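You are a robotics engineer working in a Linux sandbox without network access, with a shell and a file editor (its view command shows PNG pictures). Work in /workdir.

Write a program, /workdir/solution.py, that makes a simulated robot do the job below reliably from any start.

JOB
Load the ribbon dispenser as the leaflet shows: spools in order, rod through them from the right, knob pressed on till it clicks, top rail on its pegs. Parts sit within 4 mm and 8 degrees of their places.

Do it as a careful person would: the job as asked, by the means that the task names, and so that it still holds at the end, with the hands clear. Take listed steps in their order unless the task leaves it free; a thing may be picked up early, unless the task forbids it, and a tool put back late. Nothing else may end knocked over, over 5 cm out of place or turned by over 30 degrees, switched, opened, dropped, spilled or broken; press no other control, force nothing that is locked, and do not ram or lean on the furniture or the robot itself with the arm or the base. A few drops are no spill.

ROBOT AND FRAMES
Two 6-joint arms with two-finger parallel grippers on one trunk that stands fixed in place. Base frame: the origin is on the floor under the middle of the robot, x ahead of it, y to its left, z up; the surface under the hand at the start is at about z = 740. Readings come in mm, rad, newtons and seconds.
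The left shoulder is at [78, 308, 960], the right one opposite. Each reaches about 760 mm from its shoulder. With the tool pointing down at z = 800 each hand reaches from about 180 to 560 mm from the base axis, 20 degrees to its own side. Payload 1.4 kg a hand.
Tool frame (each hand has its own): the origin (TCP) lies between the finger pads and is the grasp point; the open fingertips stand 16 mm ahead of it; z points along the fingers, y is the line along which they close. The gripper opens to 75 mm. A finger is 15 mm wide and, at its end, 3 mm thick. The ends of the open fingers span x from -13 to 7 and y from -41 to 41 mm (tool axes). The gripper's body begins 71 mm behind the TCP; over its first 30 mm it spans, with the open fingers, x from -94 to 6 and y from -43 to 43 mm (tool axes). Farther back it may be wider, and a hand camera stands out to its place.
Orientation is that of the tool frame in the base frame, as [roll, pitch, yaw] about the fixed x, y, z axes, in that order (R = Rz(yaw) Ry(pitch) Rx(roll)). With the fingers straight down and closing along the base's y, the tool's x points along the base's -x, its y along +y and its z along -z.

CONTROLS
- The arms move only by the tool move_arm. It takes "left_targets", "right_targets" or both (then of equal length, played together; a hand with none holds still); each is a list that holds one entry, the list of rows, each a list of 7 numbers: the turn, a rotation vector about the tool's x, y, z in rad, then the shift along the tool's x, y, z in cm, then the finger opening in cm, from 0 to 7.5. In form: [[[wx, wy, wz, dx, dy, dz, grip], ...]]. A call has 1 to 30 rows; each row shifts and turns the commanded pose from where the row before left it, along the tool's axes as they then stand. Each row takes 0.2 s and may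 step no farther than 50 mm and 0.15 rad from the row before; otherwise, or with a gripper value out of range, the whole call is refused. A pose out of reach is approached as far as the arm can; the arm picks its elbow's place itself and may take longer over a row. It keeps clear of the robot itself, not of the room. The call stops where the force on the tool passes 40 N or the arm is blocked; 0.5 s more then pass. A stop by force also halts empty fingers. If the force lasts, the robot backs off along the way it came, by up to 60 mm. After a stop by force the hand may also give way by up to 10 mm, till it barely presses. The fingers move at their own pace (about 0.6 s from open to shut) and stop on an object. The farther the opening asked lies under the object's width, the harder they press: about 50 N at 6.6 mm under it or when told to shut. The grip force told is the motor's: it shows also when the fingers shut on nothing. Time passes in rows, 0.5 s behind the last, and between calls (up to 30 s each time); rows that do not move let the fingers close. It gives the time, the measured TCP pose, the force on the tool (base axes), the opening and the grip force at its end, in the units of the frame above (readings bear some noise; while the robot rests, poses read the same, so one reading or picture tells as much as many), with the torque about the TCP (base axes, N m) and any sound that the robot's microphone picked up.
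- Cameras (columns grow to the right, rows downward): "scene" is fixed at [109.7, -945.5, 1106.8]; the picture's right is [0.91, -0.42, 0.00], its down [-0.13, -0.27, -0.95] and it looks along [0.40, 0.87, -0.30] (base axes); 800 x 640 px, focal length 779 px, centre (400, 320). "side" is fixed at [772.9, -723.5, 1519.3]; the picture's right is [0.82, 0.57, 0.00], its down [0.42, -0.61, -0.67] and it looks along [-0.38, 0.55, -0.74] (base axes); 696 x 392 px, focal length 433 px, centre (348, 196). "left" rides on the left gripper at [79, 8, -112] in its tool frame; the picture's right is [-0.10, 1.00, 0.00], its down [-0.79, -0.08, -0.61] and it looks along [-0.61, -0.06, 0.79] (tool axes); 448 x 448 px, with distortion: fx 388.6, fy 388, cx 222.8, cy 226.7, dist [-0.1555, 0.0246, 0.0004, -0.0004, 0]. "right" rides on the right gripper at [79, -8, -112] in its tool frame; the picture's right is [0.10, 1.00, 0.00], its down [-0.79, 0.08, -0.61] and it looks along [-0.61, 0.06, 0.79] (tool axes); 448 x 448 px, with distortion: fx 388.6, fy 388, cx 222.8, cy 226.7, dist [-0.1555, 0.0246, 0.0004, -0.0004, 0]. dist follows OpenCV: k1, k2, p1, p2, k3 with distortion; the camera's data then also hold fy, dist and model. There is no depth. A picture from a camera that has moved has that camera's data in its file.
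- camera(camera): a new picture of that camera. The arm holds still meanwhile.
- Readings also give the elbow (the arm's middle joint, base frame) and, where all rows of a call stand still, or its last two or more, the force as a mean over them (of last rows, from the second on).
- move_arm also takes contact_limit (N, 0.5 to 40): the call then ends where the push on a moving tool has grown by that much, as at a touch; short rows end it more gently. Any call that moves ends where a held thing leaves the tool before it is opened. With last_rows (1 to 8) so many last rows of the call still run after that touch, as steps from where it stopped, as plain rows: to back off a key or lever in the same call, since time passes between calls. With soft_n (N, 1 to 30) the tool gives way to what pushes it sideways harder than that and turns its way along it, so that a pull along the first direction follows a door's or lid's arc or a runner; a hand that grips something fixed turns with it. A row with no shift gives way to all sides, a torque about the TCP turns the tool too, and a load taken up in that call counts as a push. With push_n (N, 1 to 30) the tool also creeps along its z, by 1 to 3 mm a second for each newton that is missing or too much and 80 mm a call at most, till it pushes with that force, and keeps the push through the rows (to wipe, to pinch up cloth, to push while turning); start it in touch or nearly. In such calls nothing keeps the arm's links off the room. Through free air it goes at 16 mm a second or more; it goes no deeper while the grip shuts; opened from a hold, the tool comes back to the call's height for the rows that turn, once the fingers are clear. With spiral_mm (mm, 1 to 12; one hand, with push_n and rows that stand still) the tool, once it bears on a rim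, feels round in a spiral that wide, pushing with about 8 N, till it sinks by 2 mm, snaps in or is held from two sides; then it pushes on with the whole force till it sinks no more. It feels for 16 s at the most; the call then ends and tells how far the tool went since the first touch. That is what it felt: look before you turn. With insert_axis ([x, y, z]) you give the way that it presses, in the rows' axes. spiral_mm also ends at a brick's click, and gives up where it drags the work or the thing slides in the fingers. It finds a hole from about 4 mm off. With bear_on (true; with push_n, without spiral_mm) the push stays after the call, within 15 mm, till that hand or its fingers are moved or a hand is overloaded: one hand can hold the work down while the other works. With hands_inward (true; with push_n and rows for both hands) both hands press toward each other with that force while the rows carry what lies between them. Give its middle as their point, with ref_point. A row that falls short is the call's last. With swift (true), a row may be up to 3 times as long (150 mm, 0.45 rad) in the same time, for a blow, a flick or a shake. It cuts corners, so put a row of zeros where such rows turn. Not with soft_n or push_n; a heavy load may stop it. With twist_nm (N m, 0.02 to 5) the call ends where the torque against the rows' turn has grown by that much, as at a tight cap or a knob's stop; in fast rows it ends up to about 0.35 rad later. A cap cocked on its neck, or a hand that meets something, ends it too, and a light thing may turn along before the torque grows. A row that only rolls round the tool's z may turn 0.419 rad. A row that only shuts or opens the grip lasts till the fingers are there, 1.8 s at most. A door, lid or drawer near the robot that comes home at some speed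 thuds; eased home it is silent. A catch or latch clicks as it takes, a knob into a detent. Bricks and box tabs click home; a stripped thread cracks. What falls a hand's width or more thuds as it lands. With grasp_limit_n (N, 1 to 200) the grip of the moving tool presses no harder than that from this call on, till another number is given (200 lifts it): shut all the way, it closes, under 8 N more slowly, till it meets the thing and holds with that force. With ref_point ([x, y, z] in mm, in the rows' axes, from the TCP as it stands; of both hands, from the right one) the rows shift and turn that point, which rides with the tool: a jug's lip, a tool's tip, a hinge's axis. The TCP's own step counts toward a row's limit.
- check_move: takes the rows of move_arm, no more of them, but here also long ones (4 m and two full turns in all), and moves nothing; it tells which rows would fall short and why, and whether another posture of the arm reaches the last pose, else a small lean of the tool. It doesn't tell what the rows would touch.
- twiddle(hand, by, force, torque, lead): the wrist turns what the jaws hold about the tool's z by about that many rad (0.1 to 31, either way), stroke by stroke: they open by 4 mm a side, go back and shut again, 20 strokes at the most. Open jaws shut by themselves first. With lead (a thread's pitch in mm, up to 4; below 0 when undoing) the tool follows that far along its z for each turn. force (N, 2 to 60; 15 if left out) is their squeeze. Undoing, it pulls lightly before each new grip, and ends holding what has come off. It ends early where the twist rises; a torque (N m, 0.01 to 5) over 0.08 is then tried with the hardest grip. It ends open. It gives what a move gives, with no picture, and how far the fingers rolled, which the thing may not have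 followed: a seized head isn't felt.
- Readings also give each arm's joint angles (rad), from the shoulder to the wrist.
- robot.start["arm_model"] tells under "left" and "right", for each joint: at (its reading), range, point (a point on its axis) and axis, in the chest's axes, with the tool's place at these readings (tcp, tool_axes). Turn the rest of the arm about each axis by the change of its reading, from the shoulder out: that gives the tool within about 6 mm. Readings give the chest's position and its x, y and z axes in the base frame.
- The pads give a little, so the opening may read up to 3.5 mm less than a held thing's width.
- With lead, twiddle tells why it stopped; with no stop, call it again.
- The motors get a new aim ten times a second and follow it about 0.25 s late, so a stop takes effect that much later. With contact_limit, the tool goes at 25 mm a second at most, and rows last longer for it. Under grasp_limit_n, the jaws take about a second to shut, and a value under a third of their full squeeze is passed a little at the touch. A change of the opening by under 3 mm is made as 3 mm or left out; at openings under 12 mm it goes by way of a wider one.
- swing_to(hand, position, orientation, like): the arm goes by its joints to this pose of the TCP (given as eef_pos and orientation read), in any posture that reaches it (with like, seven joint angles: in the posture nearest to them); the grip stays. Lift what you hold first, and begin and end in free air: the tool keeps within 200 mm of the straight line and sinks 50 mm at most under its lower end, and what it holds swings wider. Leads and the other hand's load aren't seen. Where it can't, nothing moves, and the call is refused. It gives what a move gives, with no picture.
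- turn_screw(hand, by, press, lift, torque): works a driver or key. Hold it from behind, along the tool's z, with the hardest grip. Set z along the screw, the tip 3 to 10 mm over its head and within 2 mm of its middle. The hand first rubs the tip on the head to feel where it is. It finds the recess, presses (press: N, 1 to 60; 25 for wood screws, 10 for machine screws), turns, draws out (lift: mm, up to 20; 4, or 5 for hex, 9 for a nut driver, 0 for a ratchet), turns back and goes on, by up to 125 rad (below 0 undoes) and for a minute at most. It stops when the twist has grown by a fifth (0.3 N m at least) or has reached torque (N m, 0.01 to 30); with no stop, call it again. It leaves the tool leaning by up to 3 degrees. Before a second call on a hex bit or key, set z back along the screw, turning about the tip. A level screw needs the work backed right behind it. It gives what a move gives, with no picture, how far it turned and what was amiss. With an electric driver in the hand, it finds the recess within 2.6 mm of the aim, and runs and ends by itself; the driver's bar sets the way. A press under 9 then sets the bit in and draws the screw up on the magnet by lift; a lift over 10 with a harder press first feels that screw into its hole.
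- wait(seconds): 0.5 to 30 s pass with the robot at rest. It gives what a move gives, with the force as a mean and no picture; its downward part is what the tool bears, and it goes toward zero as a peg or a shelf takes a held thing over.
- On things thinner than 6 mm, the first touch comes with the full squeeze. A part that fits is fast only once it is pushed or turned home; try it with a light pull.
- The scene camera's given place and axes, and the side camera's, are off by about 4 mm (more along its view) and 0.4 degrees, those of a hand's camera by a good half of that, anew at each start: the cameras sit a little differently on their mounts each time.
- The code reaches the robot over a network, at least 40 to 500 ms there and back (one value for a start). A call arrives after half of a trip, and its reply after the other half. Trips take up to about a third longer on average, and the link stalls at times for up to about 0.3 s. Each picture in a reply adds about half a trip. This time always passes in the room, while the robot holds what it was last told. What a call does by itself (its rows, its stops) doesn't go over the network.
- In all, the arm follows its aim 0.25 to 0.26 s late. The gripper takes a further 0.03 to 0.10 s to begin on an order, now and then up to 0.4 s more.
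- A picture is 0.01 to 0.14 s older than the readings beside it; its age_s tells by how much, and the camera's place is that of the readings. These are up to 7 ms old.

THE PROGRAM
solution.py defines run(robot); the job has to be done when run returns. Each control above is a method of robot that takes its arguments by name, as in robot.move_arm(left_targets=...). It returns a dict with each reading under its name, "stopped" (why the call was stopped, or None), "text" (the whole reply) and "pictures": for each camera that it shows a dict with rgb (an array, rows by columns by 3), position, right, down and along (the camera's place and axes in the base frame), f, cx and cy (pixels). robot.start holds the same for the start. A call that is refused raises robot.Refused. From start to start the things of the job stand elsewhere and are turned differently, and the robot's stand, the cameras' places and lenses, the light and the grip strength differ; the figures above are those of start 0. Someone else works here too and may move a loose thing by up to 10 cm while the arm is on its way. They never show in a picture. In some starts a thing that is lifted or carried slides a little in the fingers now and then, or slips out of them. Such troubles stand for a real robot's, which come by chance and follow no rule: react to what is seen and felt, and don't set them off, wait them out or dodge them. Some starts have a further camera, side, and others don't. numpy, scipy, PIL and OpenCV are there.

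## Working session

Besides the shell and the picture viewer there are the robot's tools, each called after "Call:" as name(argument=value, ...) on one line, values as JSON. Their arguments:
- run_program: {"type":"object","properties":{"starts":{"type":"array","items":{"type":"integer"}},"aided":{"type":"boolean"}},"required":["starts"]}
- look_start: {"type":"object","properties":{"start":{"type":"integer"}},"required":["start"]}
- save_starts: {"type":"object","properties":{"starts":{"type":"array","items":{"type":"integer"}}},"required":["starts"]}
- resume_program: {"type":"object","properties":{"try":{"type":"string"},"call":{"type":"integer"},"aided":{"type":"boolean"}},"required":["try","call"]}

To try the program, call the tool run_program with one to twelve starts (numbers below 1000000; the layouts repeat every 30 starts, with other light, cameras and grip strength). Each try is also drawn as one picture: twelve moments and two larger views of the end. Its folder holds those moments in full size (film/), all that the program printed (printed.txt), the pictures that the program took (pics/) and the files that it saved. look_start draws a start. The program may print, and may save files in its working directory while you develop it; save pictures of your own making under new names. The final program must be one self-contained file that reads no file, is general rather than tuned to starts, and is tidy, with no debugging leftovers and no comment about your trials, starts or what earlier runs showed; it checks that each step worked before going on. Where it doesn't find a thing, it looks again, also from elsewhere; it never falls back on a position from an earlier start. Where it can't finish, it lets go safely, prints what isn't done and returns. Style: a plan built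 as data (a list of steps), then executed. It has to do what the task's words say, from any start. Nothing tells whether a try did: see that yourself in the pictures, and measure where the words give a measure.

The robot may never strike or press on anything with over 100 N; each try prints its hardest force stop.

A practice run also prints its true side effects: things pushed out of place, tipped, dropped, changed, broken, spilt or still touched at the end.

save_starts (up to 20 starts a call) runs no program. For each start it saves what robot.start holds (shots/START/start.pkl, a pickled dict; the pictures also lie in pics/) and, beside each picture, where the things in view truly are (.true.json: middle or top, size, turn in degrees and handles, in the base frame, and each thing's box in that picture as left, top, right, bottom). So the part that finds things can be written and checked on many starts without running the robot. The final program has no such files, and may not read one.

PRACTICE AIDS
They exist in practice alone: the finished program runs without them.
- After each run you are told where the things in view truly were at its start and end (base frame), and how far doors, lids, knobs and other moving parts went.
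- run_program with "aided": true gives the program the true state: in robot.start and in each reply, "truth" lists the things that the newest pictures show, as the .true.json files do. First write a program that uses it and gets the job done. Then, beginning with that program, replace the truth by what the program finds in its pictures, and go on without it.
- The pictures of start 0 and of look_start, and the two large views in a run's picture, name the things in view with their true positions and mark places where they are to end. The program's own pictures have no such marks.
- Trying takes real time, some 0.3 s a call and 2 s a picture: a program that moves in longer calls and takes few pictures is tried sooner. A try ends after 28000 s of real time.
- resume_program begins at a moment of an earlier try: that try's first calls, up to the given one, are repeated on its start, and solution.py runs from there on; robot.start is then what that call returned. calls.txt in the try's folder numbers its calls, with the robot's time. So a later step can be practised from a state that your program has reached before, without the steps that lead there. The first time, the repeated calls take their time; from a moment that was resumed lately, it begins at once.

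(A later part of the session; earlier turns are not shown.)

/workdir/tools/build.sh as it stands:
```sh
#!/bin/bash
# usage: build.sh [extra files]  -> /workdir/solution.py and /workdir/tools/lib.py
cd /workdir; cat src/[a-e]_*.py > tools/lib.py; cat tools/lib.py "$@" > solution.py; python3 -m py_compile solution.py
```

```bash
cd /workdir; sed -n 1,420p src/d_job.py
```

```text
# -------------------------------------------------------------------------------------------- the bench

ORDER = ("red", "black", "pink", "green", "white", "blue")
SPOOLS = {colour: spool_model(colour) for colour in (*ORDER, "yellow")}
PARTS = (DISPENSER, ROD, RAIL, *SPOOLS.values(), KNOB)

# Rounds of looks over the board: the spot for the left hand (the right one mirrors it) and the ways to look.
LOOKOUTS = (((-70, 320, (90, 0, -90)), (70, 300, (0,)), (50, 190, (90, 45)), (0, 45, (90,))),
            ((-100, 210, (45, 0)), (0, 340, (0, 45)), (100, 110, (45, 0)), (-90, 90, (90, 45))))


class Bench:
    """The two arms, the fixed camera and where the parts were last seen."""

    def __init__(self, robot):
        self.robot, self.arms = robot, []
        self.places, self.homes, self.fitted = {}, {}, set()

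    def scene(self):
        view = View(self.robot.camera(camera="scene")["pictures"]["scene"])
        view.T = self.scene_pose
        view.balance()
        return view

    def others(self, *models):
        """All parts but these, as (shapes, pose) pairs."""
        places = {**self.places, **{arm.held: arm.T @ arm.in_hand for arm in self.arms if arm.held}}
        return [(other.shapes, T) for other, T in places.items() if other not in models]

    def obstacles(self, *models):
        """All parts but these, and the holders that they were laid out in."""
        return self.others(*models) + [(model.holder, flat_pose(*T[:2, 3], 0, yaw_of(T)))
                                       for model, T in self.homes.items()]

    def set_place(self, model, T):
        """Keeps the part's place; what is fitted in the dispenser goes along with it."""
        if model is DISPENSER:
            for part in self.fitted & self.places.keys():
                self.places[part] = T @ inverse(self.places[model]) @ self.places[part]
        self.places[model] = T

    def note(self, model, fit):
        """Keeps a sure fit as the part's place, the way round that it was; tells whether it was sure."""
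        if fit.sure:
            axis = fit.T[:3, 1]
            if model.turn_span == np.pi and axis @ self.places.get(model, np.eye(4))[:3, 1] < 0:
                axis = -axis
            yaw, pitch = np.arctan2(-axis[0], axis[1]), np.arcsin(axis[2])
            if abs(pitch) > 80 * DEG:
                yaw, pitch = 0, np.sign(pitch) * np.pi / 2
            self.set_place(model, flat_pose(*fit.T[:3, 3], yaw, pitch if abs(pitch) > DEG else 0))
        return fit.sure

    def measure(self, model, views, place=None):
        """Fits the part near the place, by default its last one."""
        place = self.places[model] if place is None else place
        level = model is DISPENSER or distance(place, self.homes.get(model, place), 20) < 5
        return measure(model, views, place, None if level else ASKEW, self.others(model))

    def follow(self, model, views):
        """Measures the part at or near its last place; gives how far it lies from there."""
        before, fit = self.places[model], self.measure(model, views)
        if fit.support < 0.62 or not fit.sure:
            found = find(model, views, model.rests, before[:2, 3], (110, 110), self.others(model))
            fit = found if found.merit > fit.merit + 0.1 else fit
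        if not self.note(model, fit):
            raise Trouble(f"the {model.name} isn't where it was seen")
        return distance(before, self.places[model], 50)

    def seek(self, model, views):
        """Looks for the part at its last place, all over the board and on the dispenser; tells if it is found."""
        fits, others = [self.measure(model, views)] if model in self.places else [], self.others(model)
        if not (fits and fits[0].sure and fits[0].support > 0.62):
            fits.append(find(model, views, model.rests, np.zeros(2), BOARD_HALF + 30, others))
            if DISPENSER in self.places and model in self.homes and fits[-1].merit < 0.55:
                fits.append(find(model, views, model.perches, self.places[DISPENSER][:2, 3], (70, 220), others))
        return self.note(model, max(fits, key=lambda fit: fit.merit))

    def survey(self):
        """Looks over the whole board with both hands and the fixed camera for all loose parts."""
        views, missing = [], [model for model in PARTS if model not in self.fitted]
        for lookouts in LOOKOUTS:
            for x, y, yaws in lookouts:
                play({arm: arm.route(sight(arm, (x, y * arm.side, 0), 300, -arm.side * np.array(yaws)))
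                      for arm in self.arms})
                views += [arm.look() for arm in self.arms]
            views.append(self.scene())
            missing = [model for model in missing if not self.seek(model, views)]
            self.homes = {**self.places, **self.homes}
            if not missing:
                return
        for model in missing:
            if model is not SPOOLS["yellow"]:
                raise Trouble(f"can't find the {model.name}")

    def park(self, *arms):
        """Takes the hands up and aside; on the left, where the wall is, no farther than the board reaches."""
        left_end = apply(self.board, BOARD_HALF[1] * Y)[1]
        spots = {arm: inverse(self.board) @ hand_pose((290, min(420 * arm.side, left_end), 930), 0) for arm in arms}
        play({arm: arm.route(T) for arm, T in spots.items() if distance(arm.T, T) > 30})

    def other(self, arm):
        return self.right if arm is self.left else self.left


# --------------------------------------------------------------------------------- taking and letting go

@dataclass
class Grasp:
    """The hand's pose in a part's frame, the part's width there and the force that it takes."""
    T: np.ndarray
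    width: float
    force: float

    @property
    def opening(self):
        return min(self.width + 28, OPEN)


def all_round(diameter, length, depth):
    """Grasps on a round part: across it at all slants, reaching so deep past its middle, and on its two ends."""
    across = [Grasp(hand_pose((0, 0, 0), yaw * DEG, tilt * DEG) @ pose((-0.4, 0, depth - 16)), diameter, 18)
              for tilt in (0, 25, -25, -45, 50) for yaw in (-90, 90)]
    return across + [Grasp(tip_pose((0, 0, -depth), yaw * DEG), length, 18) for yaw in (0, 180)]


SPOOL_GRASPS = [Grasp(tip_pose((0, y, z), -90 * DEG, tilt * DEG), 50, 18)
                for y, z, tilt in ((2.6, -8, 0), *[(0, -8, 22)] * 4, (1, -6, 32))]
ROD_GRASP = Grasp(tip_pose((0, -99, -8), -90 * DEG, -10 * DEG), 21.4, 60)
KNOB_GRASP = Grasp(tip_pose((0, 1.5, -2.3), -90 * DEG, 38 * DEG), 22, 12)
RAIL_GRASPS = [Grasp(tip_pose((0, 0, z), 90 * DEG), 28, 40) for z in (-7.5, -3)]
DISPENSER_GRASPS = [Grasp(flat_pose(0, 0, 0, yaw * DEG) @ tip_pose((-2, 0, z), 0, tilt * DEG), width, 30)
                    for yaw, z, width in ((0, 22, 57), (180, 22, 57), (90, 19, 60), (-90, 19, 60))
                    for tilt in (0, 15, 30)]
SPARE_GRASPS = {
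    **{spool: all_round(50, 22, 6) for spool in SPOOLS.values()},
    KNOB: all_round(22, 20, 4),
    ROD: [Grasp(tip_pose((0, -99, -6), yaw * DEG, tilt * DEG), 21.4, 60) for tilt in (0, 25) for yaw in (-90, 90)],
    RAIL: [Grasp(tip_pose((0, y, z), 90 * DEG, tilt * DEG), 28, 60)
           for y in (0, -35, 35, -70, 70) for z, tilt in ((-3, 0), (-1, 25))],
}


def placings(model, T):
    """The poses that are the same to the part as T, beginning with those that leave the hand upright."""
    rolls = range(0, 360, 20) if abs(T[2, 1]) > 0.9 else (0, 8, 15, -8, 22, -15, 30)
    for roll in rolls if model.rolls else (0,):
        for flip in (0, np.pi) if model.two_way else (0,):
            yield T @ pose(R=turn(-Y * roll * DEG) @ turn(Z * flip))


def is_free(hand, opening, obstacles):
    """Whether a hand can come down to this pose without touching the board or the obstacles."""
    points = apply(hand, hand_points(opening))
    return hand[2, 2] < -0.6 and points[:, 2].min() > 0.2 and not hidden(points, hand[:3, 3] + 5000 * Z, obstacles).any()


def hold_for(bench, arm, model, place, grasps):
    """The first of the grasps that the arm can use on the part at the place, and the placing for it; or None."""
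    obstacles = bench.obstacles(model)
    for grasp in grasps:
        for placing in placings(model, place):
            hand = placing @ grasp.T
            if is_free(hand, grasp.opening, obstacles) and arm.reaches(hand, shifted(hand, 40 * Z)):
                return grasp, placing
    return None


def hole_shows(view, face):
    """Whether the end of the knob that lies at the origin of the pose face has a dark hole in its middle."""
    ring = KNOB.shapes[0].ring(spread(0, 2 * np.pi, 0.4))
    middle, rim = (np.median(view.pick(view.rgb[..., 0], view.project(apply(face, radius * ring))[0]))
                   for radius in (1.5, 7))
    return middle < 0.7 * rim


def orient_knob(bench, view):
    """Turns the knob's place round where the picture shows that its hole is at the other end."""
    T = bench.places[KNOB]
    facing = unit(apply(inverse(T), view.eye))[1]
    if abs(facing) > 0.3 and hole_shows(view, T @ pose(np.sign(facing) * 10 * Y)) != (facing < 0):
        bench.places[KNOB] = flat_pose(*T[:3, 3], yaw_of(T) + np.pi * (abs(T[2, 1]) < 1), -np.arcsin(T[2, 1]))


def look_closely(bench, arm, model, grasps):
    """Hovers over the part till its place is confirmed; tells whether one of the grasps can be used there."""
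    for _ in range(4):
        before = bench.places[model]
        if not (hold := hold_for(bench, arm, model, before, grasps)):
            return False
        hand = hold[1] @ hold[0].T
        arm.go(arm.above(hand @ pose(-40 * Z), hand[2, 3] + 65))
        bench.follow(model, [view := arm.look()])
        if model is KNOB:
            orient_knob(bench, view)
        if distance(before, bench.places[model], 50) < 8 and hold_for(bench, arm, model, bench.places[model], grasps):
            return True
    raise Trouble(f"the {model.name} doesn't stay in one place")


def grip(bench, arm, model, grasps):
    """From above the part, goes down and grips it."""
    grasp, placing = hold_for(bench, arm, model, bench.places[model], grasps)
    way_round, arm.grip = inverse(bench.places[model]) @ placing, grasp.opening
    arm.move(shifted(placing @ grasp.T, 10 * Z))
    for _ in range(3):
        arm.settle(placing @ grasp.T)
        if not bench.note(model, bench.measure(model, [arm.look()])):
            raise Trouble(f"the {model.name} doesn't show between the fingers")
        placing = bench.places[model] @ way_round
        if distance(arm.T, placing @ grasp.T) < 3:
            break
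    else:
        raise Trouble(f"the fingers don't get round the {model.name}")
    arm.in_hand = inverse(arm.T) @ placing
    arm.in_hand[1, 3] = 0
    arm.set_grip(0, grasp_limit_n=grasp.force)
    if not grasp.width - 5 < arm.opening < grasp.width + 2:
        raise Trouble(f"the fingers closed to {arm.opening:.0f} mm on the {model.name}, not to {grasp.width:.0f}")
    arm.held, arm.grasp = model, grasp


def still_held(arm):
    return arm.held is not None and arm.opening > arm.grasp.width - 6


def check_hold(bench, arm, views):
    """Measures anew how the held part sits in the hand."""
    if not still_held(arm):
        raise Trouble(f"the {arm.held.name} has left the fingers")
    fits = []
    for pitch, reach in ((0, 8), (0, 16), (0.15, 16), (-0.15, 16)):
        guess = arm.T @ pose(R=turn(Y * pitch)) @ arm.in_hand
        fits.append(measure(arm.held, views, guess, [3, 0.5, 3, 0.02, 0.06, 0.02], bench.others(arm.held),
                            axes=arm.T[:3, :3], reach=reach))
        if fits[-1].sure and fits[-1].support > 0.62:
            break
    fit = max(fits, key=lambda fit: fit.merit)
    if not fit.sure:
        raise Trouble(f"the {arm.held.name} doesn't show in the hand")
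    arm.in_hand = inverse(arm.T) @ fit.T


def let_go(bench, arm, away=45 * Z):
    """Opens the fingers, no wider than needed, and draws the hand away."""
    if arm.held:
        bench.note(arm.held, Fit(arm.T @ arm.in_hand, 1.0, 100))
    arm.held = arm.way_out = None
    arm.set_grip(min(arm.opening + 16, OPEN))
    arm.move(arm.above(shifted(arm.T, away * (1, 1, 0)), arm.T[2, 3] + away[2]), step=12)
    arm.grip = OPEN


def spare_places(bench, model):
    """Where the part can be laid down: in its holder, or else on a free spot of the board."""
    home, points = bench.homes[model], points_on([(model.shapes, np.eye(4))])
    if cKDTree(points_on(bench.others(model))).query(apply(home, points))[0].min() > 8:
        yield home
    clutter = cKDTree(points_on(bench.obstacles(model)))
    spots = sorted(np.mgrid[-90:91:45, -270:271:45].reshape(2, -1).T, key=lambda spot: norm(spot - home[:2, 3]))
    for x, y in spots:
        for yaw in (0, 45, -45, 135, -135):
            T = flat_pose(x, y, 0.5 - points[:, 2].min(), yaw * DEG)
            there = apply(T, points)
            if (np.abs(there[:, :2]) < BOARD_HALF - 15).all() and clutter.query(there)[0].min() > 20:
                yield T


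def landing_for(bench, arm, model, place, grasp):
    """How the part, held at the grasp, can be set down at the place: level, or a little tipped if it is short."""
    for pitch in (0, 15, -15) if model.rolls and model is not ROD else (0,):
        if hold := hold_for(bench, arm, model, place @ flat_pose(0, 0, abs(pitch) / 6, 0, pitch * DEG), [grasp]):
            return hold[1] @ grasp.T
    return None


def put_down(bench, arm, hand):
    arm.go(shifted(hand, 15 * Z))
    arm.ease(shifted(hand, Z), step=3)
    let_go(bench, arm)


def lay_ready(bench, worker, model, grasps):
    """Moves a part that lies awkwardly to where the worker can use one of the grasps on it."""
    picks = [(arm, grasp) for arm in (worker, bench.other(worker)) for grasp in SPARE_GRASPS[model]
             if hold_for(bench, arm, model, bench.places[model], [grasp])]
    goals = (place for place in spare_places(bench, model) if picks and hold_for(bench, worker, model, place, grasps))
    for place, (arm, grasp) in ((place, pick) for place in goals for pick in picks):
        if (hand := landing_for(bench, arm, model, place, grasp)) is not None:
            bench.park(bench.other(arm))
            before = bench.places[model]
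            if look_closely(bench, arm, model, [grasp]) and before[:3, 1] @ bench.places[model][:3, 1] > 0:
                grip(bench, arm, model, [grasp])
                put_down(bench, arm, hand)
            return bench.park(*[arm] * (arm is not worker))
    raise Trouble(f"no hand can get hold of the {model.name} where it lies")


def get_ready_to_grip(bench, arm, model, grasps):
    """Brings the hand over the part, after laying that ready if none of the grasps can be used on it."""
    for _ in range(4):
        if look_closely(bench, arm, model, grasps):
            return
        if bench.other(arm).held:
            raise Trouble(f"the {model.name} lies awkwardly")
        lay_ready(bench, arm, model, grasps)
    raise Trouble(f"the {model.name} doesn't come to lie right")


def take(bench, arm, model, grasps):
    get_ready_to_grip(bench, arm, model, grasps)
    grip(bench, arm, model, grasps)


def free_hands(bench):
    """Backs the hands out of their work; a part that isn't fitted is laid down again."""
    for arm in bench.arms:
        arm.read(bench.robot.wait(seconds=0.5))
        if not still_held(arm):
            arm.held = None
        if arm.held and arm.way_out is not None:
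            way_out, arm.way_out = arm.way_out, None
            arm.move(way_out, step=8)
        if arm.held is DISPENSER:
            arm.ease(flat_pose(*(arm.T @ arm.in_hand)[:2, 3], 0, yaw_of(arm.T @ arm.in_hand)) @ inverse(arm.in_hand), 3)
        if arm.held in (None, DISPENSER, *bench.fitted):
            let_go(bench, arm)
    for arm in bench.arms:
        if model := arm.held:
            bench.park(bench.other(arm))
            grasp = Grasp(inverse(arm.in_hand), arm.grasp.width, arm.grasp.force)
            hands = (landing_for(bench, arm, model, place, grasp) for place in spare_places(bench, model))
            hand = next((hand for hand in hands if hand is not None), None)
            if hand is None:
                raise Trouble(f"there is no place to lay the {model.name} down")
            put_down(bench, arm, hand)
    bench.park(*bench.arms)


# ------------------------------------------------------------------------------------ getting ready

def find_bearings(bench):
    """Finds the board in the fixed camera's picture and sets both arms up to work in its frame."""
    view = View(bench.robot.camera(camera="scene")["pictures"]["scene"])
    told, board = view.T, find_board(view)
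    if board is None:
        raise Trouble("the board doesn't show")
    view.T = inverse(board) @ told
    doubt = carried(view.eye) @ np.diag(np.square([8, 8, 4, 0.01, 0.01, 0.02])) @ carried(view.eye).T
    pose_from_grid(view, doubt + np.diag(np.square([4, 4, 4, 0.005, 0.005, 0.005])))
    board, bench.scene_pose = told @ inverse(view.T), view.T
    bench.board = flat_pose(*board[:2, 3], BOARD_TOP, yaw_of(board))
    bench.left, bench.right = bench.arms = [Arm(bench.robot, name, bench.board) for name in ("left", "right")]


def slot_place(slot):
    return (2.5 - slot) * SLOT_PITCH


def workable(bench, D, spare=0.0):
    """Whether both hands can do all their work on a dispenser at D, with so many mm to spare."""
    def within(arm, y, z, grasp, lean=0):
        hand = D @ pose((0, y, z), turn(-Y * lean * DEG)) @ grasp.T
        ways = (X - Y, Y - X) if spare else (X,)
        return arm.reaches(*(shifted(hand, spare * way) for way in ways)) and is_free(hand, grasp.opening, clutter)

    left, right, clutter = bench.left, bench.right, bench.obstacles(DISPENSER, *bench.fitted)
    near = apply(inverse(D), points_on(clutter))
    beside = np.linalg.norm(np.maximum(np.abs(near[:, :2]) - (40, 95), 0), axis=1) < 20 + spare
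    in_line = (np.abs(near[:, 0]) < 25) & (np.abs(near[:, 1] + 110) < 240) & (near[:, 2] > 26)
    return (abs(yaw_of(D)) < 8 * DEG and not (beside | in_line).any()
            and all(within(left, slot_place(slot), AXIS_HEIGHT + rise, SPOOL_GRASPS[slot], 15)
                    for slot, rise in ((0, 0), (0, 70), (5, 0), (5, 55)))
            and within(left, 110, AXIS_HEIGHT, KNOB_GRASP)
            and all(within(right, y, AXIS_HEIGHT, ROD_GRASP) for y in (20, -225))
            and all(within(right, 0, z, RAIL_GRASPS[0]) for z in (RAIL_HEIGHT, 105)))


def work_place(bench):
    handy = apply(inverse(bench.board), (370, -90, BOARD_TOP))
    places = sorted((flat_pose(x, y, 0) for x in range(-100, 41, 15) for y in range(-45, 76, 15)),
                    key=lambda T: norm(T[:3, 3] - handy))
    for spare in (8.0, 3.0, 0.0):
        for T in places:
            if workable(bench, T, spare):
                return T
    raise Trouble("there is no place for the dispenser that both hands reach")


def label_shows(view, D):
    """Whether the side of the dispenser that faces the camera has the red lettering in its middle."""
    spots = np.mgrid[40:41, -55:56, 3:11].reshape(3, -1).T * (np.sign(apply(inverse(D), view.eye)[0]), 1, 1)
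    uv, ok = view.project(apply(D, spots))
    if ok.mean() < 0.8:
        raise Trouble("the dispenser's side is out of view")
    redness, aside = np.log(view.pick(view.rgb, uv) + 10) @ REDNESS[:, 0], np.abs(spots[:, 1])
    return redness[ok & (aside < 17)].mean() - np.median(redness[ok & (aside > 22)]) > 0.07


def look_at_dispenser(bench):
    """Measures the dispenser from one of its long sides and, while it is empty, finds out which is its front."""
    arm = bench.right
    for _ in range(3):
        D = bench.places[DISPENSER]
        yaw = wrapped(yaw_of(D) - 0.4, np.pi) + 0.4
        arm.go(sight(arm, apply(D, 15 * Z), 260, (yaw / DEG, wrapped(yaw + np.pi) / DEG)))
        if bench.follow(DISPENSER, [view := arm.look()]) < 15:
            D = bench.places[DISPENSER]
            if not bench.fitted and label_shows(view, D) != (apply(inverse(D), view.eye)[0] < 0):
                bench.set_place(DISPENSER, D @ flat_pose(0, 0, 0, np.pi))
            return bench.places[DISPENSER]
    raise Trouble("the dispenser doesn't stay in one place")


def carry_plan(bench, D, goal):
    """A hand, a grasp, and the dispenser's way to the goal or as far round toward it as the wrist turns."""
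    clutter, plans = cKDTree(points_on(bench.obstacles(DISPENSER, *bench.fitted))[:, :2]), []
    middles = sorted(np.mgrid[-60:61:20, -40:61:20].reshape(2, -1).T,
```

```bash
cd /workdir; sed -n 420,701p src/d_job.py; cat src/e_plan.py src/z_debug.py
```

```text
    middles = sorted(np.mgrid[-60:61:20, -40:61:20].reshape(2, -1).T,
                     key=lambda spot: norm(spot - goal[:2, 3]) - 8 * min(clutter.query(spot)[0], 130))
    for arm in (bench.right, bench.left):
        grasps = [grasp for grasp in DISPENSER_GRASPS if hold_for(bench, arm, DISPENSER, D, [grasp])]
        for grasp, middle, sense in ((g, m, s) for g in grasps for m in middles[:2] for s in (1, -1)):
            whole, way = sense * (-sense * yaw_of(D) % (2 * np.pi)), [D]
            for yaw in yaw_of(D) + np.linspace(0, whole, int(abs(whole) / 0.25) + 2):
                if not arm.reaches(flat_pose(*middle, 16, yaw) @ grasp.T):
                    break
                way.append(flat_pose(*middle, 0, yaw))
            else:
                way += [goal] * arm.reaches(goal @ grasp.T, goal @ pose(60 * Z) @ grasp.T)
            cost = 10 * abs(yaw_of(way[-1])) + (way[-1] is not goal) + 0.01 * len(way)
            plans.append((cost + 15 * (grasp.width > 58) + 0.1 * grasp.T[2, 2], arm, grasp, way))
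        if plans:
            return min(plans, key=lambda plan: plan[0])[1:]
    raise Trouble("the dispenser is out of reach")


def set_up_dispenser(bench):
    """Turns and moves the dispenser till its front faces the robot at a place where both hands can work."""
    for _ in range(5):
        bench.park(bench.left)
        D = look_at_dispenser(bench)
        if workable(bench, D):
            return bench.park(bench.right)
        arm, grasp, way = carry_plan(bench, D, work_place(bench))
        bench.park(bench.other(arm))
        if look_closely(bench, arm, DISPENSER, [grasp]) and distance(D, bench.places[DISPENSER], 50) < 15:
            grip(bench, arm, DISPENSER, [grasp])
            arm.move(shifted(arm.T, 18 * Z), step=8)
            arm.move(*(shifted(T, 18 * Z) @ grasp.T for T in way[1:]), step=30)
            arm.move(way[-1] @ grasp.T, step=4)
            let_go(bench, arm)
    raise Trouble("the dispenser doesn't get to face the robot")


# ---------------------------------------------------------------------------------------- the loading

# Sideways and upward shifts, in mm, for further tries at a hole.
NUDGES = ((0, 0), (0, 1.5), (1.5, 0), (0, -1.5), (-1.5, 0))


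def seat(bench, y, z=AXIS_HEIGHT):
    return bench.places[DISPENSER] @ pose((0, y, z))


def in_dispenser(bench, arm, y=0.0):
    """Where the point of the held part that lies so far along its axis is, in the dispenser's frame."""
    return apply(inverse(bench.places[DISPENSER]) @ arm.T @ arm.in_hand, y * Y)


def track_dispenser(bench, views, within=12):
    if (moved := bench.follow(DISPENSER, views)) > within:
        raise Trouble(f"the dispenser has moved by {moved:.0f} mm")


def sits_at(bench, model, place, within=3.0):
    """Whether the part was last seen at the place, to that many mm and to 5 degrees."""
    T = bench.places[model]
    straight = abs(T[:3, 1] @ place[:3, 1]) if model.two_way else T[:3, 1] @ place[:3, 1]
    return distance(T, place) < within and straight > np.cos(5 * DEG)


def confirm(bench, model, views, place):
    """Checks in the views that the part sits at its place in the dispenser."""
    if not (bench.note(model, bench.measure(model, views, place)) and sits_at(bench, model, place)):
        bench.fitted.discard(model)
        raise Trouble(f"the {model.name} doesn't sit in its place")
    bench.fitted.add(model)


def load_spool(bench, colour, slot):
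    arm, spool, y = bench.left, SPOOLS[colour], slot_place(slot)

    def hand(aside, rise):
        return seat(bench, y + aside, AXIS_HEIGHT + rise) @ lean @ inverse(arm.in_hand)

    if sits_at(bench, spool, seat(bench, y)):
        return bench.fitted.add(spool)
    bench.park(bench.right)
    take(bench, arm, spool, [SPOOL_GRASPS[slot]])
    for lean in (pose(R=turn(-Y * roll * DEG)) for roll in (0, 8, 15, -8, 22)):
        if arm.reaches(hand(0, 0), hand(0, 55)):
            break
    aside = (-8, -4, -4, -4, -4, 2)[slot]
    arm.go(arm.above(hand(aside, 65), 0))
    check_hold(bench, arm, [view := arm.look()])
    track_dispenser(bench, [view])
    arm.move(hand(aside, 26), step=12)
    for aside in (1.2, 2.2, 0.0, 3.0):
        arm.settle(hand(0, 20))
        check_hold(bench, arm, [view := arm.look()])
        track_dispenser(bench, [view])
        arm.settle(hand(aside, 18), within=0.9)
        arm.ease(hand(aside - 1, 8), step=1.0)
        if in_dispenser(bench, arm)[2] < AXIS_HEIGHT + 12:
            break
    else:
        raise Trouble(f"the {spool.name} stays on top of a divider")
    arm.ease(hand(0, 4 if slot == 5 else 1), step=3)
    let_go(bench, arm, np.array([0, -2 if slot == 0 else 0, 45]))
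    track_dispenser(bench, [view := arm.look()])
    confirm(bench, spool, [view], seat(bench, y))


def insert_rod(bench):
    """Pushes the rod home while the left hand's camera watches; the right hand keeps hold of its head."""
    arm, watcher = bench.right, bench.left

    def hand(tip, across=0.0, up=0.0):
        return seat(bench, tip - ROD_TIP) @ pose((across, 0, up)) @ inverse(arm.in_hand)

    def watch(y, reach, yaws):
        watcher.go(sight(watcher, apply(seat(bench, y), 0 * Y), reach, yaws))

    def tip():
        return in_dispenser(bench, arm, ROD_TIP)

    bench.park(watcher)
    bench.fitted.discard(ROD)
    take(bench, arm, ROD, [ROD_GRASP])
    outside = -PLATE_OUTSIDE - 25
    if tip()[1] < -PLATE_OUTSIDE or norm(tip()[::2] - (0, AXIS_HEIGHT)) > 8:
        arm.go(arm.above(hand(outside), 110))
        watch(-110, 270, (-30, -45, -15, -60))
        track_dispenser(bench, [watcher.look()])
        arm.move(hand(outside), step=15)
        for _ in range(3):
            arm.settle(hand(outside))
            before, views = tip(), [arm.look(), watcher.look(), bench.scene()]
            check_hold(bench, arm, views)
            track_dispenser(bench, views[:2])
            if norm(tip() - before) < 10:
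                break
        arm.settle(hand(outside + 19))
    arm.way_out = hand(outside)
    watch(95, 230, (-45, -60, -30, -90))
    for depth in [y for y in (-70, -20, 30, 68, 92) if y > tip()[1]] + [ROD_TIP + ROD_MIDDLE]:
        for nudge in NUDGES:
            arm.ease(hand(depth, *nudge), step=4)
            track_dispenser(bench, [view := watcher.look()], 60)
            log("rod", depth, nudge, tip())
            if tip()[1] > depth - 4:
                break
            arm.ease(hand(tip()[1] - 12), step=4)
            check_hold(bench, arm, [arm.look(), watcher.look(), bench.scene()])
        else:
            raise Trouble("the rod doesn't go through")
    check_hold(bench, arm, [arm.look(), view, bench.scene()])
    log("rod in", tip())
    if abs(in_dispenser(bench, arm)[1] - ROD_MIDDLE) > 5:
        raise Trouble("the rod's head doesn't come up to the dispenser")
    arm.way_out, bench.places[ROD] = None, arm.T @ arm.in_hand
    bench.fitted.add(ROD)


def squeeze_together(bench):
    """Presses the hands toward each other along the rod, ever harder, till a click is heard; tells if it was."""
    D, last = seat(bench, 0), 0
    bench.left.sounds = []
    for force in (6, 11, 15, 19, 23, 27, 31, 35, 0):
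        clicked = any(word in sound for sound in bench.left.sounds for word in ("snap", "click"))
        force *= not clicked
        play({arm: arm.strained(D[:3, 3], -arm.side * last * D[:3, 1], -arm.side * force * D[:3, 1])
              for arm in bench.arms})
        log("press", force, in_dispenser(bench, bench.left, -10), in_dispenser(bench, bench.right, ROD_TIP), bench.left.force, bench.right.force)
        if not force:
            return clicked
        last = force


def press_knob(bench):
    """The left hand presses the knob on the rod's tip while the right hand backs the rod's head."""
    arm, holder = bench.left, bench.right

    def hand(face, across=0.0, up=0.0):
        return seat(bench, face + 10) @ pose((across, 0, up)) @ inverse(arm.in_hand)

    if KNOB in bench.fitted:
        return
    if holder.held is not ROD:
        get_ready_to_grip(bench, arm, KNOB, [KNOB_GRASP])
        insert_rod(bench)
    take(bench, arm, KNOB, [KNOB_GRASP])
    arm.move(shifted(arm.T, 20 * Z), step=8)
    arm.set_grip(0, grasp_limit_n=60)
    arm.go(hand(135, up=40))
    check_hold(bench, arm, [view := arm.look()])
    track_dispenser(bench, [view])
    arm.way_out = hand(125)
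    arm.move(hand(125), step=10)
    for nudge in NUDGES:
        arm.settle(hand(115))
        check_hold(bench, arm, [view := arm.look()])
        track_dispenser(bench, [view])
        arm.settle(hand(112, *nudge))
        arm.ease(hand(95, *nudge), step=2)
        log("on", in_dispenser(bench, arm, -10), in_dispenser(bench, holder, ROD_TIP))
        if in_dispenser(bench, holder, ROD_TIP)[1] - in_dispenser(bench, arm, -10)[1] > 6:
            break
    else:
        raise Trouble("the knob doesn't slip over the rod's tip")
    if not squeeze_together(bench):
        raise Trouble("the knob doesn't click")
    bench.fitted.add(KNOB)
    let_go(bench, arm, np.array([0, 20, 45]))


def fit_rail(bench):
    arm = bench.right

    def hand(height, along=0.0, across=0.0):
        return seat(bench, along, height) @ pose(across * X) @ way_round @ inverse(arm.in_hand)

    def ends():
        return np.array([in_dispenser(bench, arm, y) for y in (-PEG_PLACE, PEG_PLACE)])

    def look():
        views = [arm.look(), bench.scene()]
        check_hold(bench, arm, views)
        track_dispenser(bench, views[:1])

    if sits_at(bench, RAIL, seat(bench, 0, RAIL_HEIGHT), 2):
        return bench.fitted.add(RAIL)
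    bench.park(bench.left)
    take(bench, arm, RAIL, RAIL_GRASPS)
    way_round = np.eye(4)
    arm.go(hand(108))
    look()
    for nudge in NUDGES:
        arm.settle(hand(97))
        look()
        arm.settle(hand(94, *nudge), within=0.7)
        log("rail", *ends())
        arm.ease(hand(84, *nudge), step=1.0)
        log("rail", *ends())
        look()
        log("rail", *ends())
        if ends()[:, 2].max() < 88.5:
            break
    else:
        raise Trouble("the rail stays on top of a peg")
    arm.ease(hand(RAIL_HEIGHT - 2), step=1.0)
    log("rail", *ends(), arm.force)
    let_go(bench, arm)
    track_dispenser(bench, [view := arm.look()])
    confirm(bench, RAIL, [view, bench.scene()], seat(bench, 0, RAIL_HEIGHT))


def centre_rod(bench):
    """Sets the rod, with the knob on it, in the middle of its play, and lets go of its head."""
    arm, watcher = bench.right, bench.left
    if arm.held is ROD:
        for _ in range(3):
            track_dispenser(bench, [view := watcher.look()])
            fit = bench.measure(KNOB, [view, bench.scene()], seat(bench, ROD_MIDDLE + KNOB_ON_ROD))
            off = apply(inverse(seat(bench, ROD_MIDDLE + KNOB_ON_ROD)), fit.T[:3, 3])[1]
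            log("centre", off, in_dispenser(bench, arm))
            if not fit.sure or abs(off) < 1:
                break
            arm.ease(shifted(arm.T, -off * seat(bench, 0)[:3, 1]), step=1.0)
        let_go(bench, arm, np.array([0, -8, 55]))


def inspect(bench):
    """Looks at the loaded dispenser from both ends, and takes the hands away."""
    views = []
    for arm in bench.arms:
        bench.park(bench.other(arm))
        arm.go(sight(arm, apply(seat(bench, 70 * arm.side), 0 * Y), 260, -arm.side * np.array([45, 60, 30, 90])))
        views.append(arm.look())
    bench.park(*bench.arms)
    views.append(bench.scene())
    track_dispenser(bench, views, 200)
    seats = {**{SPOOLS[colour]: seat(bench, slot_place(slot)) for slot, colour in enumerate(ORDER)},
             ROD: seat(bench, ROD_MIDDLE), KNOB: seat(bench, ROD_MIDDLE + KNOB_ON_ROD), RAIL: seat(bench, 0, RAIL_HEIGHT)}
    for model, place in seats.items():
        bench.note(model, bench.measure(model, views, place))
        log("final", model.name, gap(place, bench.places[model]) * U)
        if not sits_at(bench, model, place, 4):
            raise Trouble(f"the {model.name} doesn't sit in its place")


# --------------------------------------------------------------------------------------------- the plan

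@dataclass
class Step:
    name: str
    action: object
    arguments: tuple = ()
    on_dispenser: bool = True
    tries: int = 5


PLAN = [
    Step("find the board", find_bearings, on_dispenser=False),
    Step("find the parts", Bench.survey, on_dispenser=False, tries=2),
    Step("turn the dispenser to face the robot", set_up_dispenser, on_dispenser=False),
    *(Step(f"load the {colour} spool", load_spool, (colour, slot)) for slot, colour in enumerate(ORDER)),
    Step("push the rod through", insert_rod),
    Step("press the knob on", press_knob),
    Step("centre the rod", centre_rod),
    Step("put the rail on its pegs", fit_rail),
    Step("check the whole", inspect, tries=2),
]


def say(*words):
    print(*words)


def recover(bench, step):
    """Frees the hands and takes stock, so that the step can begin afresh."""
    if bench.homes:
        free_hands(bench)
        bench.survey()
    if step.on_dispenser and not workable(bench, bench.places[DISPENSER]):
        set_up_dispenser(bench)


def attempt(bench, step):
    for count in range(step.tries):
        try:
            if count:
                recover(bench, step)
            step.action(bench, *step.arguments)
            return True
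        except Trouble as trouble:
            say(f"{step.name}: {trouble}")
    return False


def stand_down(bench):
    """Lays down what the hands hold and takes them away."""
    for _ in range(3):
        try:
            return bench.arms and free_hands(bench)
        except Trouble as trouble:
            say(f"freeing the hands: {trouble}")


def carry_out(bench, steps):
    for index, step in enumerate(steps):
        if not attempt(bench, step):
            stand_down(bench)
            say("Not done:", "; ".join(step.name for step in steps[index:]))
            return


def run(robot):
    carry_out(Bench(robot), PLAN)


import pickle,traceback,base64,zlib,io,time
np.set_printoptions(precision=2,suppress=True,linewidth=170)
U=np.array([1,1,1,57.3,57.3,57.3])
SAVED=[];NOW=[0,0];RESUME=None
def log(*a):
    with open('log.txt','a') as f: print('%d/%.0f'%tuple(NOW),*[('%.2f'%x if isinstance(x,float) else x) for x in a],file=f)
class Proxy:
    def __init__(s,r):s.r=r;s.start=r.start;s.Refused=r.Refused
    def __getattr__(s,n):
        def f(**k):
            NOW[0]+=1;r=getattr(s.r,n)(**k);NOW[1]=r.get('time',NOW[1])
            if n!='camera':
                for l in r['text'].split('\n'):
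                    if not l.startswith(('time','left_','right_','chest','left joints','right joints')):log('  TEXT',l)
                if r.get('stopped'):log('  STOPPED',r['stopped'])
            return r
        return f
def keep(v,tag=''):
    pickle.dump(dict(v.__dict__,maps={},rgb=v.rgb.astype('u1'),tag=tag,fits=None),open('v%03d.pkl'%len(SAVED),'wb'));v.k=len(SAVED);SAVED.append(tag)
_look=Arm.look
def look(self):
    b=self.T;t=self.told;v=_look(self);v.hand=self.T;v.opening=self.opening;v.mount=self.mount;keep(v,self.name)
    log(' look',v.k,self.name,v.on_grid,(gap(b,self.T)*U).round(1),'creep %.1f'%norm(gap(t,self.told)[:3]),'at',self.T[:3,3].round(),'grip',self.opening);return v
Arm.look=look
_scene=Bench.scene
def scene(self):
    v=_scene(self);keep(v,'scene');log(' scene',v.k);return v
Bench.scene=scene
_measure=measure;DEPTH=[0]
def record(m,views,f):
    with open('fits.pkl','ab') as o:pickle.dump((m.name,[v.k for v in views],f.T,f.support,f.merit),o)
def measure(m,views,guess,*a,**o):
    f=_measure(m,views,guess,*a,**o)
    if not DEPTH[0]:log('  fit',m.name,(gap(guess,f.T)*U).round(1),'sup',f.support,'merit',float(f.merit),'n',f.points);record(m,views,f)
    return f
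_find=find
def find(m,views,*a,**o):
    DEPTH[0]+=1;f=_find(m,views,*a,**o);DEPTH[0]-=1
    log('  FIND',m.name,f.T[:3,3].round(1),'yaw',float(yaw_of(f.T)/DEG),'pitch',float(np.arcsin(f.T[2,1])/DEG),'sup',f.support,'merit',float(f.merit));record(m,views,f);return f
_tinit=Trouble.__init__
def tinit(self,*a):_tinit(self,*a);self.logged=False
Trouble.__init__=tinit
CLASSES={c.__name__:c for c in(Bench,Arm,Chain,Calibration,Grasp)}
class Pk(pickle.Pickler):
    def persistent_id(s,o):
        if isinstance(o,Proxy):return 'robot'
        if isinstance(o,Model):return 'm:'+o.name
        if isinstance(o,type) and o.__name__ in CLASSES:return 'c:'+o.__name__
def unpk(b,robot):
    class Up(pickle.Unpickler):
        def persistent_load(s,i):return robot if i=='robot' else CLASSES[i[2:]] if i[0]=='c' else {m.name:m for m in PARTS}[i[2:]]
    return Up(io.BytesIO(b)).load()
def checkpoint(bench,k):
    with open('c%d.pkl'%k,'wb') as f:Pk(f).dump(bench)
    open('c%d.txt'%k,'w').write(str(NOW[0]))
_attempt=attempt
_ease=Arm.ease
_play=play
def play(aims):
    t=_play(aims)
    with open('moves.txt','a') as f:
        for a in aims:print(NOW[0],a.name,len(aims[a]),(gap(a.calibration.forward(a.goal)[0],a.T)*U).round(1),'F',a.force,file=f)
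    return t
def ease(self,target,*a,**o):
    _ease(self,target,*a,**o)
    with open('ease.txt','a') as f:print(NOW[0],self.name,a,o,(gap(target,self.T)*U).round(1),'q',((self.joints-self.goal)/DEG).round(2),'bias',(self.bias/DEG).round(2),file=f)
Arm.ease=ease
def attempt(bench,step):
    k=PLAN.index(step);checkpoint(bench,k);log('STEP',k,step.name,'real %.0f'%(time.time()-T0));return _attempt(bench,step)
_print=print
def say(*a):
    log('SAY',*a);_print(str(NOW[0]),*[str(x)[:110] for x in a])
def _wrap(name):
    f=globals()[name]
    def g(*a,**o):
        log(' >',name,*[x.name for x in a if hasattr(x,'name')]);return f(*a,**o)
    globals()[name]=g
for _n in('lay_ready','free_hands','grip','put_down','recover','carry_plan'):_wrap(_n)
_run=run;T0=time.time()
def run(robot):
    robot=Proxy(robot)
    if RESUME is None:_run(robot)
    else:
        k,NOW[0],data=RESUME;bench=unpk(zlib.decompress(base64.b64decode(data)),robot);carry_out(bench,PLAN[k:])
    log('END real %.0f'%(time.time()-T0))
```

```bash
cd /workdir/runs/023_start0; grep -v "stops so far" log.txt | awk '/STEP 10/{f=1} f' | head -70 | cut -c1-190
```

```text
266/704 STEP 10 press the knob on real 586
269/711  look 61 left True [-0.6 -0.6  0.3 -0.1  0.  -0.1] creep 0.1 at [-93. 236.  94.] grip 74.90
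269/711   fit knob [-0.5 -2.8 -1.7  0.  -0.   1.1] sup 0.69 merit 0.66 n 70
269/711  > grip left knob
274/724  look 62 left True [-0.4 -0.5  0.6 -0.1 -0.1 -0.1] creep 0.2 at [-95. 209.  27.] grip 49.90
274/724   fit knob [-0.4 -3.5 -0.2  0.  -0.   1.8] sup 0.60 merit 0.58 n 68
277/730  look 63 left True [ 0.1 -0.1  0.1 -0.1 -0.  -0. ] creep 0.7 at [-95. 206.  26.] grip 49.90
277/730   fit knob [ 0.2  0.  -0.   0.7 -0.  -0.2] sup 0.52 merit 0.50 n 67
283/742  look 64 left True [ 0.3  0.4 -0.4 -0.  -0.   0.1] creep 0.6 at [-28. 228.  91.] grip 20.80
283/742   fit knob [-0.1  0.5  0.2 -0.4 -0.   0. ] sup 0.26 merit 0.23 n 31
283/742   fit knob [-0.1  0.5  0.2 -0.5 -0.  -0. ] sup 0.23 merit 0.20 n 31
283/742   fit knob [ 0.3 -1.7  4.4  0.6  0.  -0.1] sup 0.39 merit 0.29 n 36
283/742   fit knob [-0.1  1.2 -1.4 -0.3 -0.   0. ] sup 0.23 merit 0.14 n 30
283/742   fit dispenser [-0.4  1.4 -0.  -0.1  0.   0.1] sup 0.74 merit 0.58 n 135
287/752  look 65 left True [-0.1 -0.6  0.5 -0.  -0.   0.1] creep 0.1 at [-28. 211.  47.] grip 20.80
287/752   fit knob [ 0.2 -0.4 -0.2  2.1  0.   0.1] sup 0.57 merit 0.43 n 35
287/752   fit knob [ 0.1 -0.3 -0.2  2.1  0.   0.1] sup 0.57 merit 0.43 n 35
287/752   fit knob [ 0.1 -0.3  0.9  0.2  0.  -0.1] sup 0.22 merit 0.17 n 18
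287/752   fit knob [ 0.   0.2 -3.2  0.5  0.   0. ] sup 0.23 merit 0.20 n 30
287/752   fit dispenser [ 0.2 -0.8  0.   0.  -0.   0.2] sup 0.83 merit 0.56 n 89
289/764 on [ 1.09 95.35 40.62] [  1.01 106.37  41.03]
290/769 press 6 [ 0.86 91.   43.1 ] [ -0.38 110.68  44.5 ] [-1.8  4.2 -0.7] [ 0.9 -4.1  0. ]
291/773 press 11 [ 1.13 90.2  43.83] [ -1.27 112.26  45.84] [-1.   8.4 -1. ] [-1.2 -8.6 -0.6]
292/778 press 15 [ 1.44 88.56 44.59] [ -1.44 113.68  47.67] [-0.3 10.  -0.7] [  0.9 -10.9  -0.9]
293/782 press 19 [ 1.57 87.14 45.15] [ -1.56 115.26  48.7 ] [-0.1 15.8 -1.2] [  1.3 -15.7  -0.1]
294/786 press 23 [ 1.37 85.41 46.55] [ -2.12 117.32  51.08] [-0.8 18.6 -1.9] [  0.4 -18.3  -1.6]
295/791 press 27 [ 1.66 83.96 47.04] [ -2.54 118.14  51.94] [-0.3 22.4 -2.1] [ -0.3 -21.5  -1.5]
296/795 press 31 [ 2.05 83.1  47.84] [ -2.9  119.37  52.63] [-0.7 25.  -2.1] [  0.4 -24.7  -0.8]
297/800   TEXT stopped in row 18 (right hand): the arm was blocked; the commanded pose is now the measured one
297/800   STOPPED stopped in row 18 (right hand): the arm was blocked; the commanded pose is now the measured one
299/802 SAY press the knob on: stopped in row 18 (right hand): the arm was blocked; the commanded pose is now the measured one
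299/802  > recover press the knob on
299/802  > free_hands
305/817  > put_down left
313/844  look 66 left True [ 0.2  0.2 -0.6 -0.   0.1 -0. ] creep 0.5 at [-69. 385. 155.] grip 74.60
315/846  look 67 right True [0.2 0.2 0.2 0.  0.  0. ] creep 0.2 at [-136. -320.  155.] grip 74.60
318/853  look 68 left True [ 0.5 -1.   0.  -0.  -0.   0. ] creep 0.0 at [  6. 299. 157.] grip 74.60
320/855  look 69 right True [-0.   0.2  0.2 -0.   0.  -0. ] creep 0.2 at [   3. -300.  156.] grip 74.60
323/862  look 70 left True [-0.  -0.8  0.1  0.   0.  -0.1] creep 0.6 at [ 51. 256. 157.] grip 74.60
325/864  look 71 right True [ 0.4 -0.1  0.   0.  -0.1  0. ] creep 0.3 at [  51. -258.  155.] grip 74.60
328/869  look 72 left True [-0.4  1.1 -0.2  0.   0.   0.1] creep 0.1 at [  1. 111. 158.] grip 74.60
330/871  look 73 right True [ 0.1 -0.4  0.1  0.  -0.  -0.1] creep 0.3 at [  -0. -110.  155.] grip 74.60
331/871  scene 74
331/871   fit dispenser [-0.6  1.7  0.4 -0.  -0.   0.4] sup 0.85 merit 0.52 n 1600
331/871   fit rail [-0.  0.  0.  0. -0.  0.] sup 0.91 merit 0.84 n 849
331/871   fit yellow spool [-0.1  0.1  0.1 -0.  -0.  -0.1] sup 0.92 merit 0.77 n 374
331/871   fit knob [-1.2  0.7  1.1 -0.   0.  -2.9] sup 0.42 merit 0.28 n 279
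331/871   FIND knob [-94.7 206.8  17.5] yaw 176.00 pitch 0.02 sup 0.65 merit 0.54
331/871   FIND knob [-93.2 226.5  36.9] yaw -10.32 pitch 1.44 sup 0.20 merit 0.05
334/885  look 75 left True [-0.2 -0.1 -0.3 -0.1  0.1 -0.1] creep 0.1 at [-92. 240.  93.] grip 74.60
334/885   fit knob [-0.8 -3.8 -2.6  0.8 -0.   1.3] sup 0.73 merit 0.66 n 70
339/902  look 76 right True [ 0.5  0.2  0.1  0.  -0.  -0. ] creep 0.2 at [-23. -33. 113.] grip 74.60
339/902   fit rod [ 1.  -3.6  0.1 -0.2 -0.  -0.4] sup 0.83 merit 0.63 n 29
339/902  > grip right rod
343/911  look 77 right True [ 0.2  0.   0.4 -0.1  0.1  0. ] creep 0.3 at [-23. -31.  47.] grip 49.70
343/911   fit rod [ 0.5 -1.3 -0.2  1.1  0.  -0.2] sup 0.80 merit 0.49 n 20
348/923  look 78 left True [-0.1 -0.4 -0.3  0.  -0.  -0. ] creep 0.1 at [-47. 188. 137.] grip 74.60
348/923   fit dispenser [ 0.  -0.6  0.  -0.2 -0.  -0.2] sup 0.81 merit 0.47 n 267
348/923 rod 107.50 (0, 0) [ -0.35 108.31  39.33]
350/925  look 79 right True [ 0.1 -0.6 -0.2  0.1 -0.  -0.2] creep 0.1 at [-23. -29.  49.] grip 20.80
351/925  scene 80
351/925   fit rod [ 0.2  1.4 -0.2 -1.7 -0.  -0.3] sup 0.52 merit 0.32 n 86
351/925   fit rod [ 0.2  1.4 -0.2 -1.7 -0.  -0.3] sup 0.51 merit 0.31 n 86
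351/925   fit rod [ 0.4 -0.7  7.3  2.9  0.1 -0. ] sup 0.45 merit 0.21 n 215
351/925   fit rod [ 0.2 -0.4  4.4  4.8  0.1  0.4] sup 0.36 merit 0.23 n 97
351/925 rod in [  1.07 109.04  36.11]
354/932  look 81 left True [-0.1  0.1  0.  -0.   0.1 -0. ] creep 0.0 at [-94. 238.  92.] grip 74.60
354/932   fit knob [ 0.1 -1.1 -0.7  0.  -0.  -0.4] sup 0.73 merit 0.70 n 70
354/932  > grip left knob
358/941  look 82 left True [ 0.6  0.6  0.8 -0.  -0.   0.1] creep 0.4 at [-94. 212.  26.] grip 49.70
```

```bash
cd /workdir/tools; cat show.py dbg.py dev.sh; python show.py 023_start0 1.4 3 60-65
```

```text
from dbg import *
# show.py run scale cols k k k-k
ks=[k for a in sys.argv[4:] for k in (range(int(a.split('-')[0]),int(a.split('-')[-1])+1))]
show(sys.argv[1],ks,int(sys.argv[3]),float(sys.argv[2]))
from lib import *
import pickle,json,glob,sys,time
np.set_printoptions(precision=2,suppress=True,linewidth=170)
def draw(v,things,sc=2,col=(0,255,0),gamma=1):
    im=cv2.resize((255*(v.rgb[:,:,::-1]/255)**gamma).astype('u1'),None,fx=sc,fy=sc,interpolation=cv2.INTER_CUBIC)
    for m,T in things:
        P=np.vstack([p for s in m.shapes if s.drawn for p,_ in s.edges(apply(inverse(T),v.eye),m.spacing*.7)]);P=apply(T,P);P=P[~hidden(P,v.eye,[(a.shapes,b) for a,b in things])]
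        uv,ok=v.project(P)
        for u in uv[ok]: cv2.circle(im,(int((u[0]+.5)*sc),int((u[1]+.5)*sc)),1 if sc>1.5 else 0,col,-1)
    return im
def tile(ims,cols,out='/workdir/tmp/a.png'):
    h=max(i.shape[0] for i in ims);w=max(i.shape[1] for i in ims);M=np.zeros((-(-len(ims)//cols)*h,cols*w,3),'u1')
    for k,i in enumerate(ims): r,c=divmod(k,cols);M[r*h:r*h+i.shape[0],c*w:c*w+i.shape[1]]=i
    cv2.imwrite(out,M)
def read_pose(r,h): return pose(r[h+'_eef_pos'],Rotation.from_euler('xyz',r[h+'_orientation']).as_matrix())
def tpose(t,z=None):
    T=flat_pose(*t['centre'],np.radians(t['yaw']+90))
    if z is not None:T[2,3]=z
    return T
def shot(s):
    st=pickle.load(open(f'/workdir/shots/{s}/start.pkl','rb'));th={}
    for f in glob.glob(f'/workdir/shots/{s}/pics/*.true.json'):
        for t in json.load(open(f))['things']:th[t['name']]=t
    return st,th
U=np.array([1,1,1,57.3,57.3,57.3])
def load(run,k):
    v=View.__new__(View);v.__dict__=pickle.load(open(f'/workdir/runs/{run}/v{k:03d}.pkl','rb'));v.rgb=v.rgb.astype('f4');return v
def truth(run):
    th={t['name']:t for t in pickle.load(open(f'/workdir/runs/{run}/truth.pkl','rb'))};B=tpose(th['grey project board'],746)
    return {k:inverse(B)@tpose(t,746 if k=='ribbon dispenser' else None) for k,t in th.items()}
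def fits(run):
    out=[]
    with open(f'/workdir/runs/{run}/fits.pkl','rb') as f:
        while True:
            try:out.append(pickle.load(f))
            except EOFError:return out
def show(run,ks,cols=4,sc=1,gamma=1):
    F=fits(run);M={m.name:m for m in PARTS};ims=[]
    for k in ks:
        v=load(run,k);th={n:T for n,vs,T,_,_ in F if k in vs};im=draw(v,[(M[n],T) for n,T in th.items()],sc,gamma=gamma)
        if v.tag=='scene':im=cv2.resize(im,None,fx=.56,fy=.56,interpolation=cv2.INTER_AREA)
        else:im=np.ascontiguousarray(im[::-1,::-1])
        cv2.putText(im,str(k),(4,18),0,.6,(0,255,255),2);ims.append(im)
    tile(ims,cols)
#!/bin/bash
# dev.sh [RUN STEP] [extra.py]: debug build, optionally resuming at a checkpoint
cd /workdir; : > tmp/resume.py
if [ -d "runs/$1" ] && [ -n "$1" ]; then python3 - "$1" "$2" <<'PY'
import sys,base64,zlib
r,k=sys.argv[1:];n=int(open(f'runs/{r}/c{k}.txt').read())
open('tmp/resume.py','w').write('RESUME=(%s,%d,%r)\n'%(k,n,base64.b64encode(zlib.compress(open(f'runs/{r}/c{k}.pkl','rb').read()))))
print('resume',r,'call',n)
PY
shift; shift; fi
tools/build.sh src/z_debug.py tmp/resume.py "$@"
```

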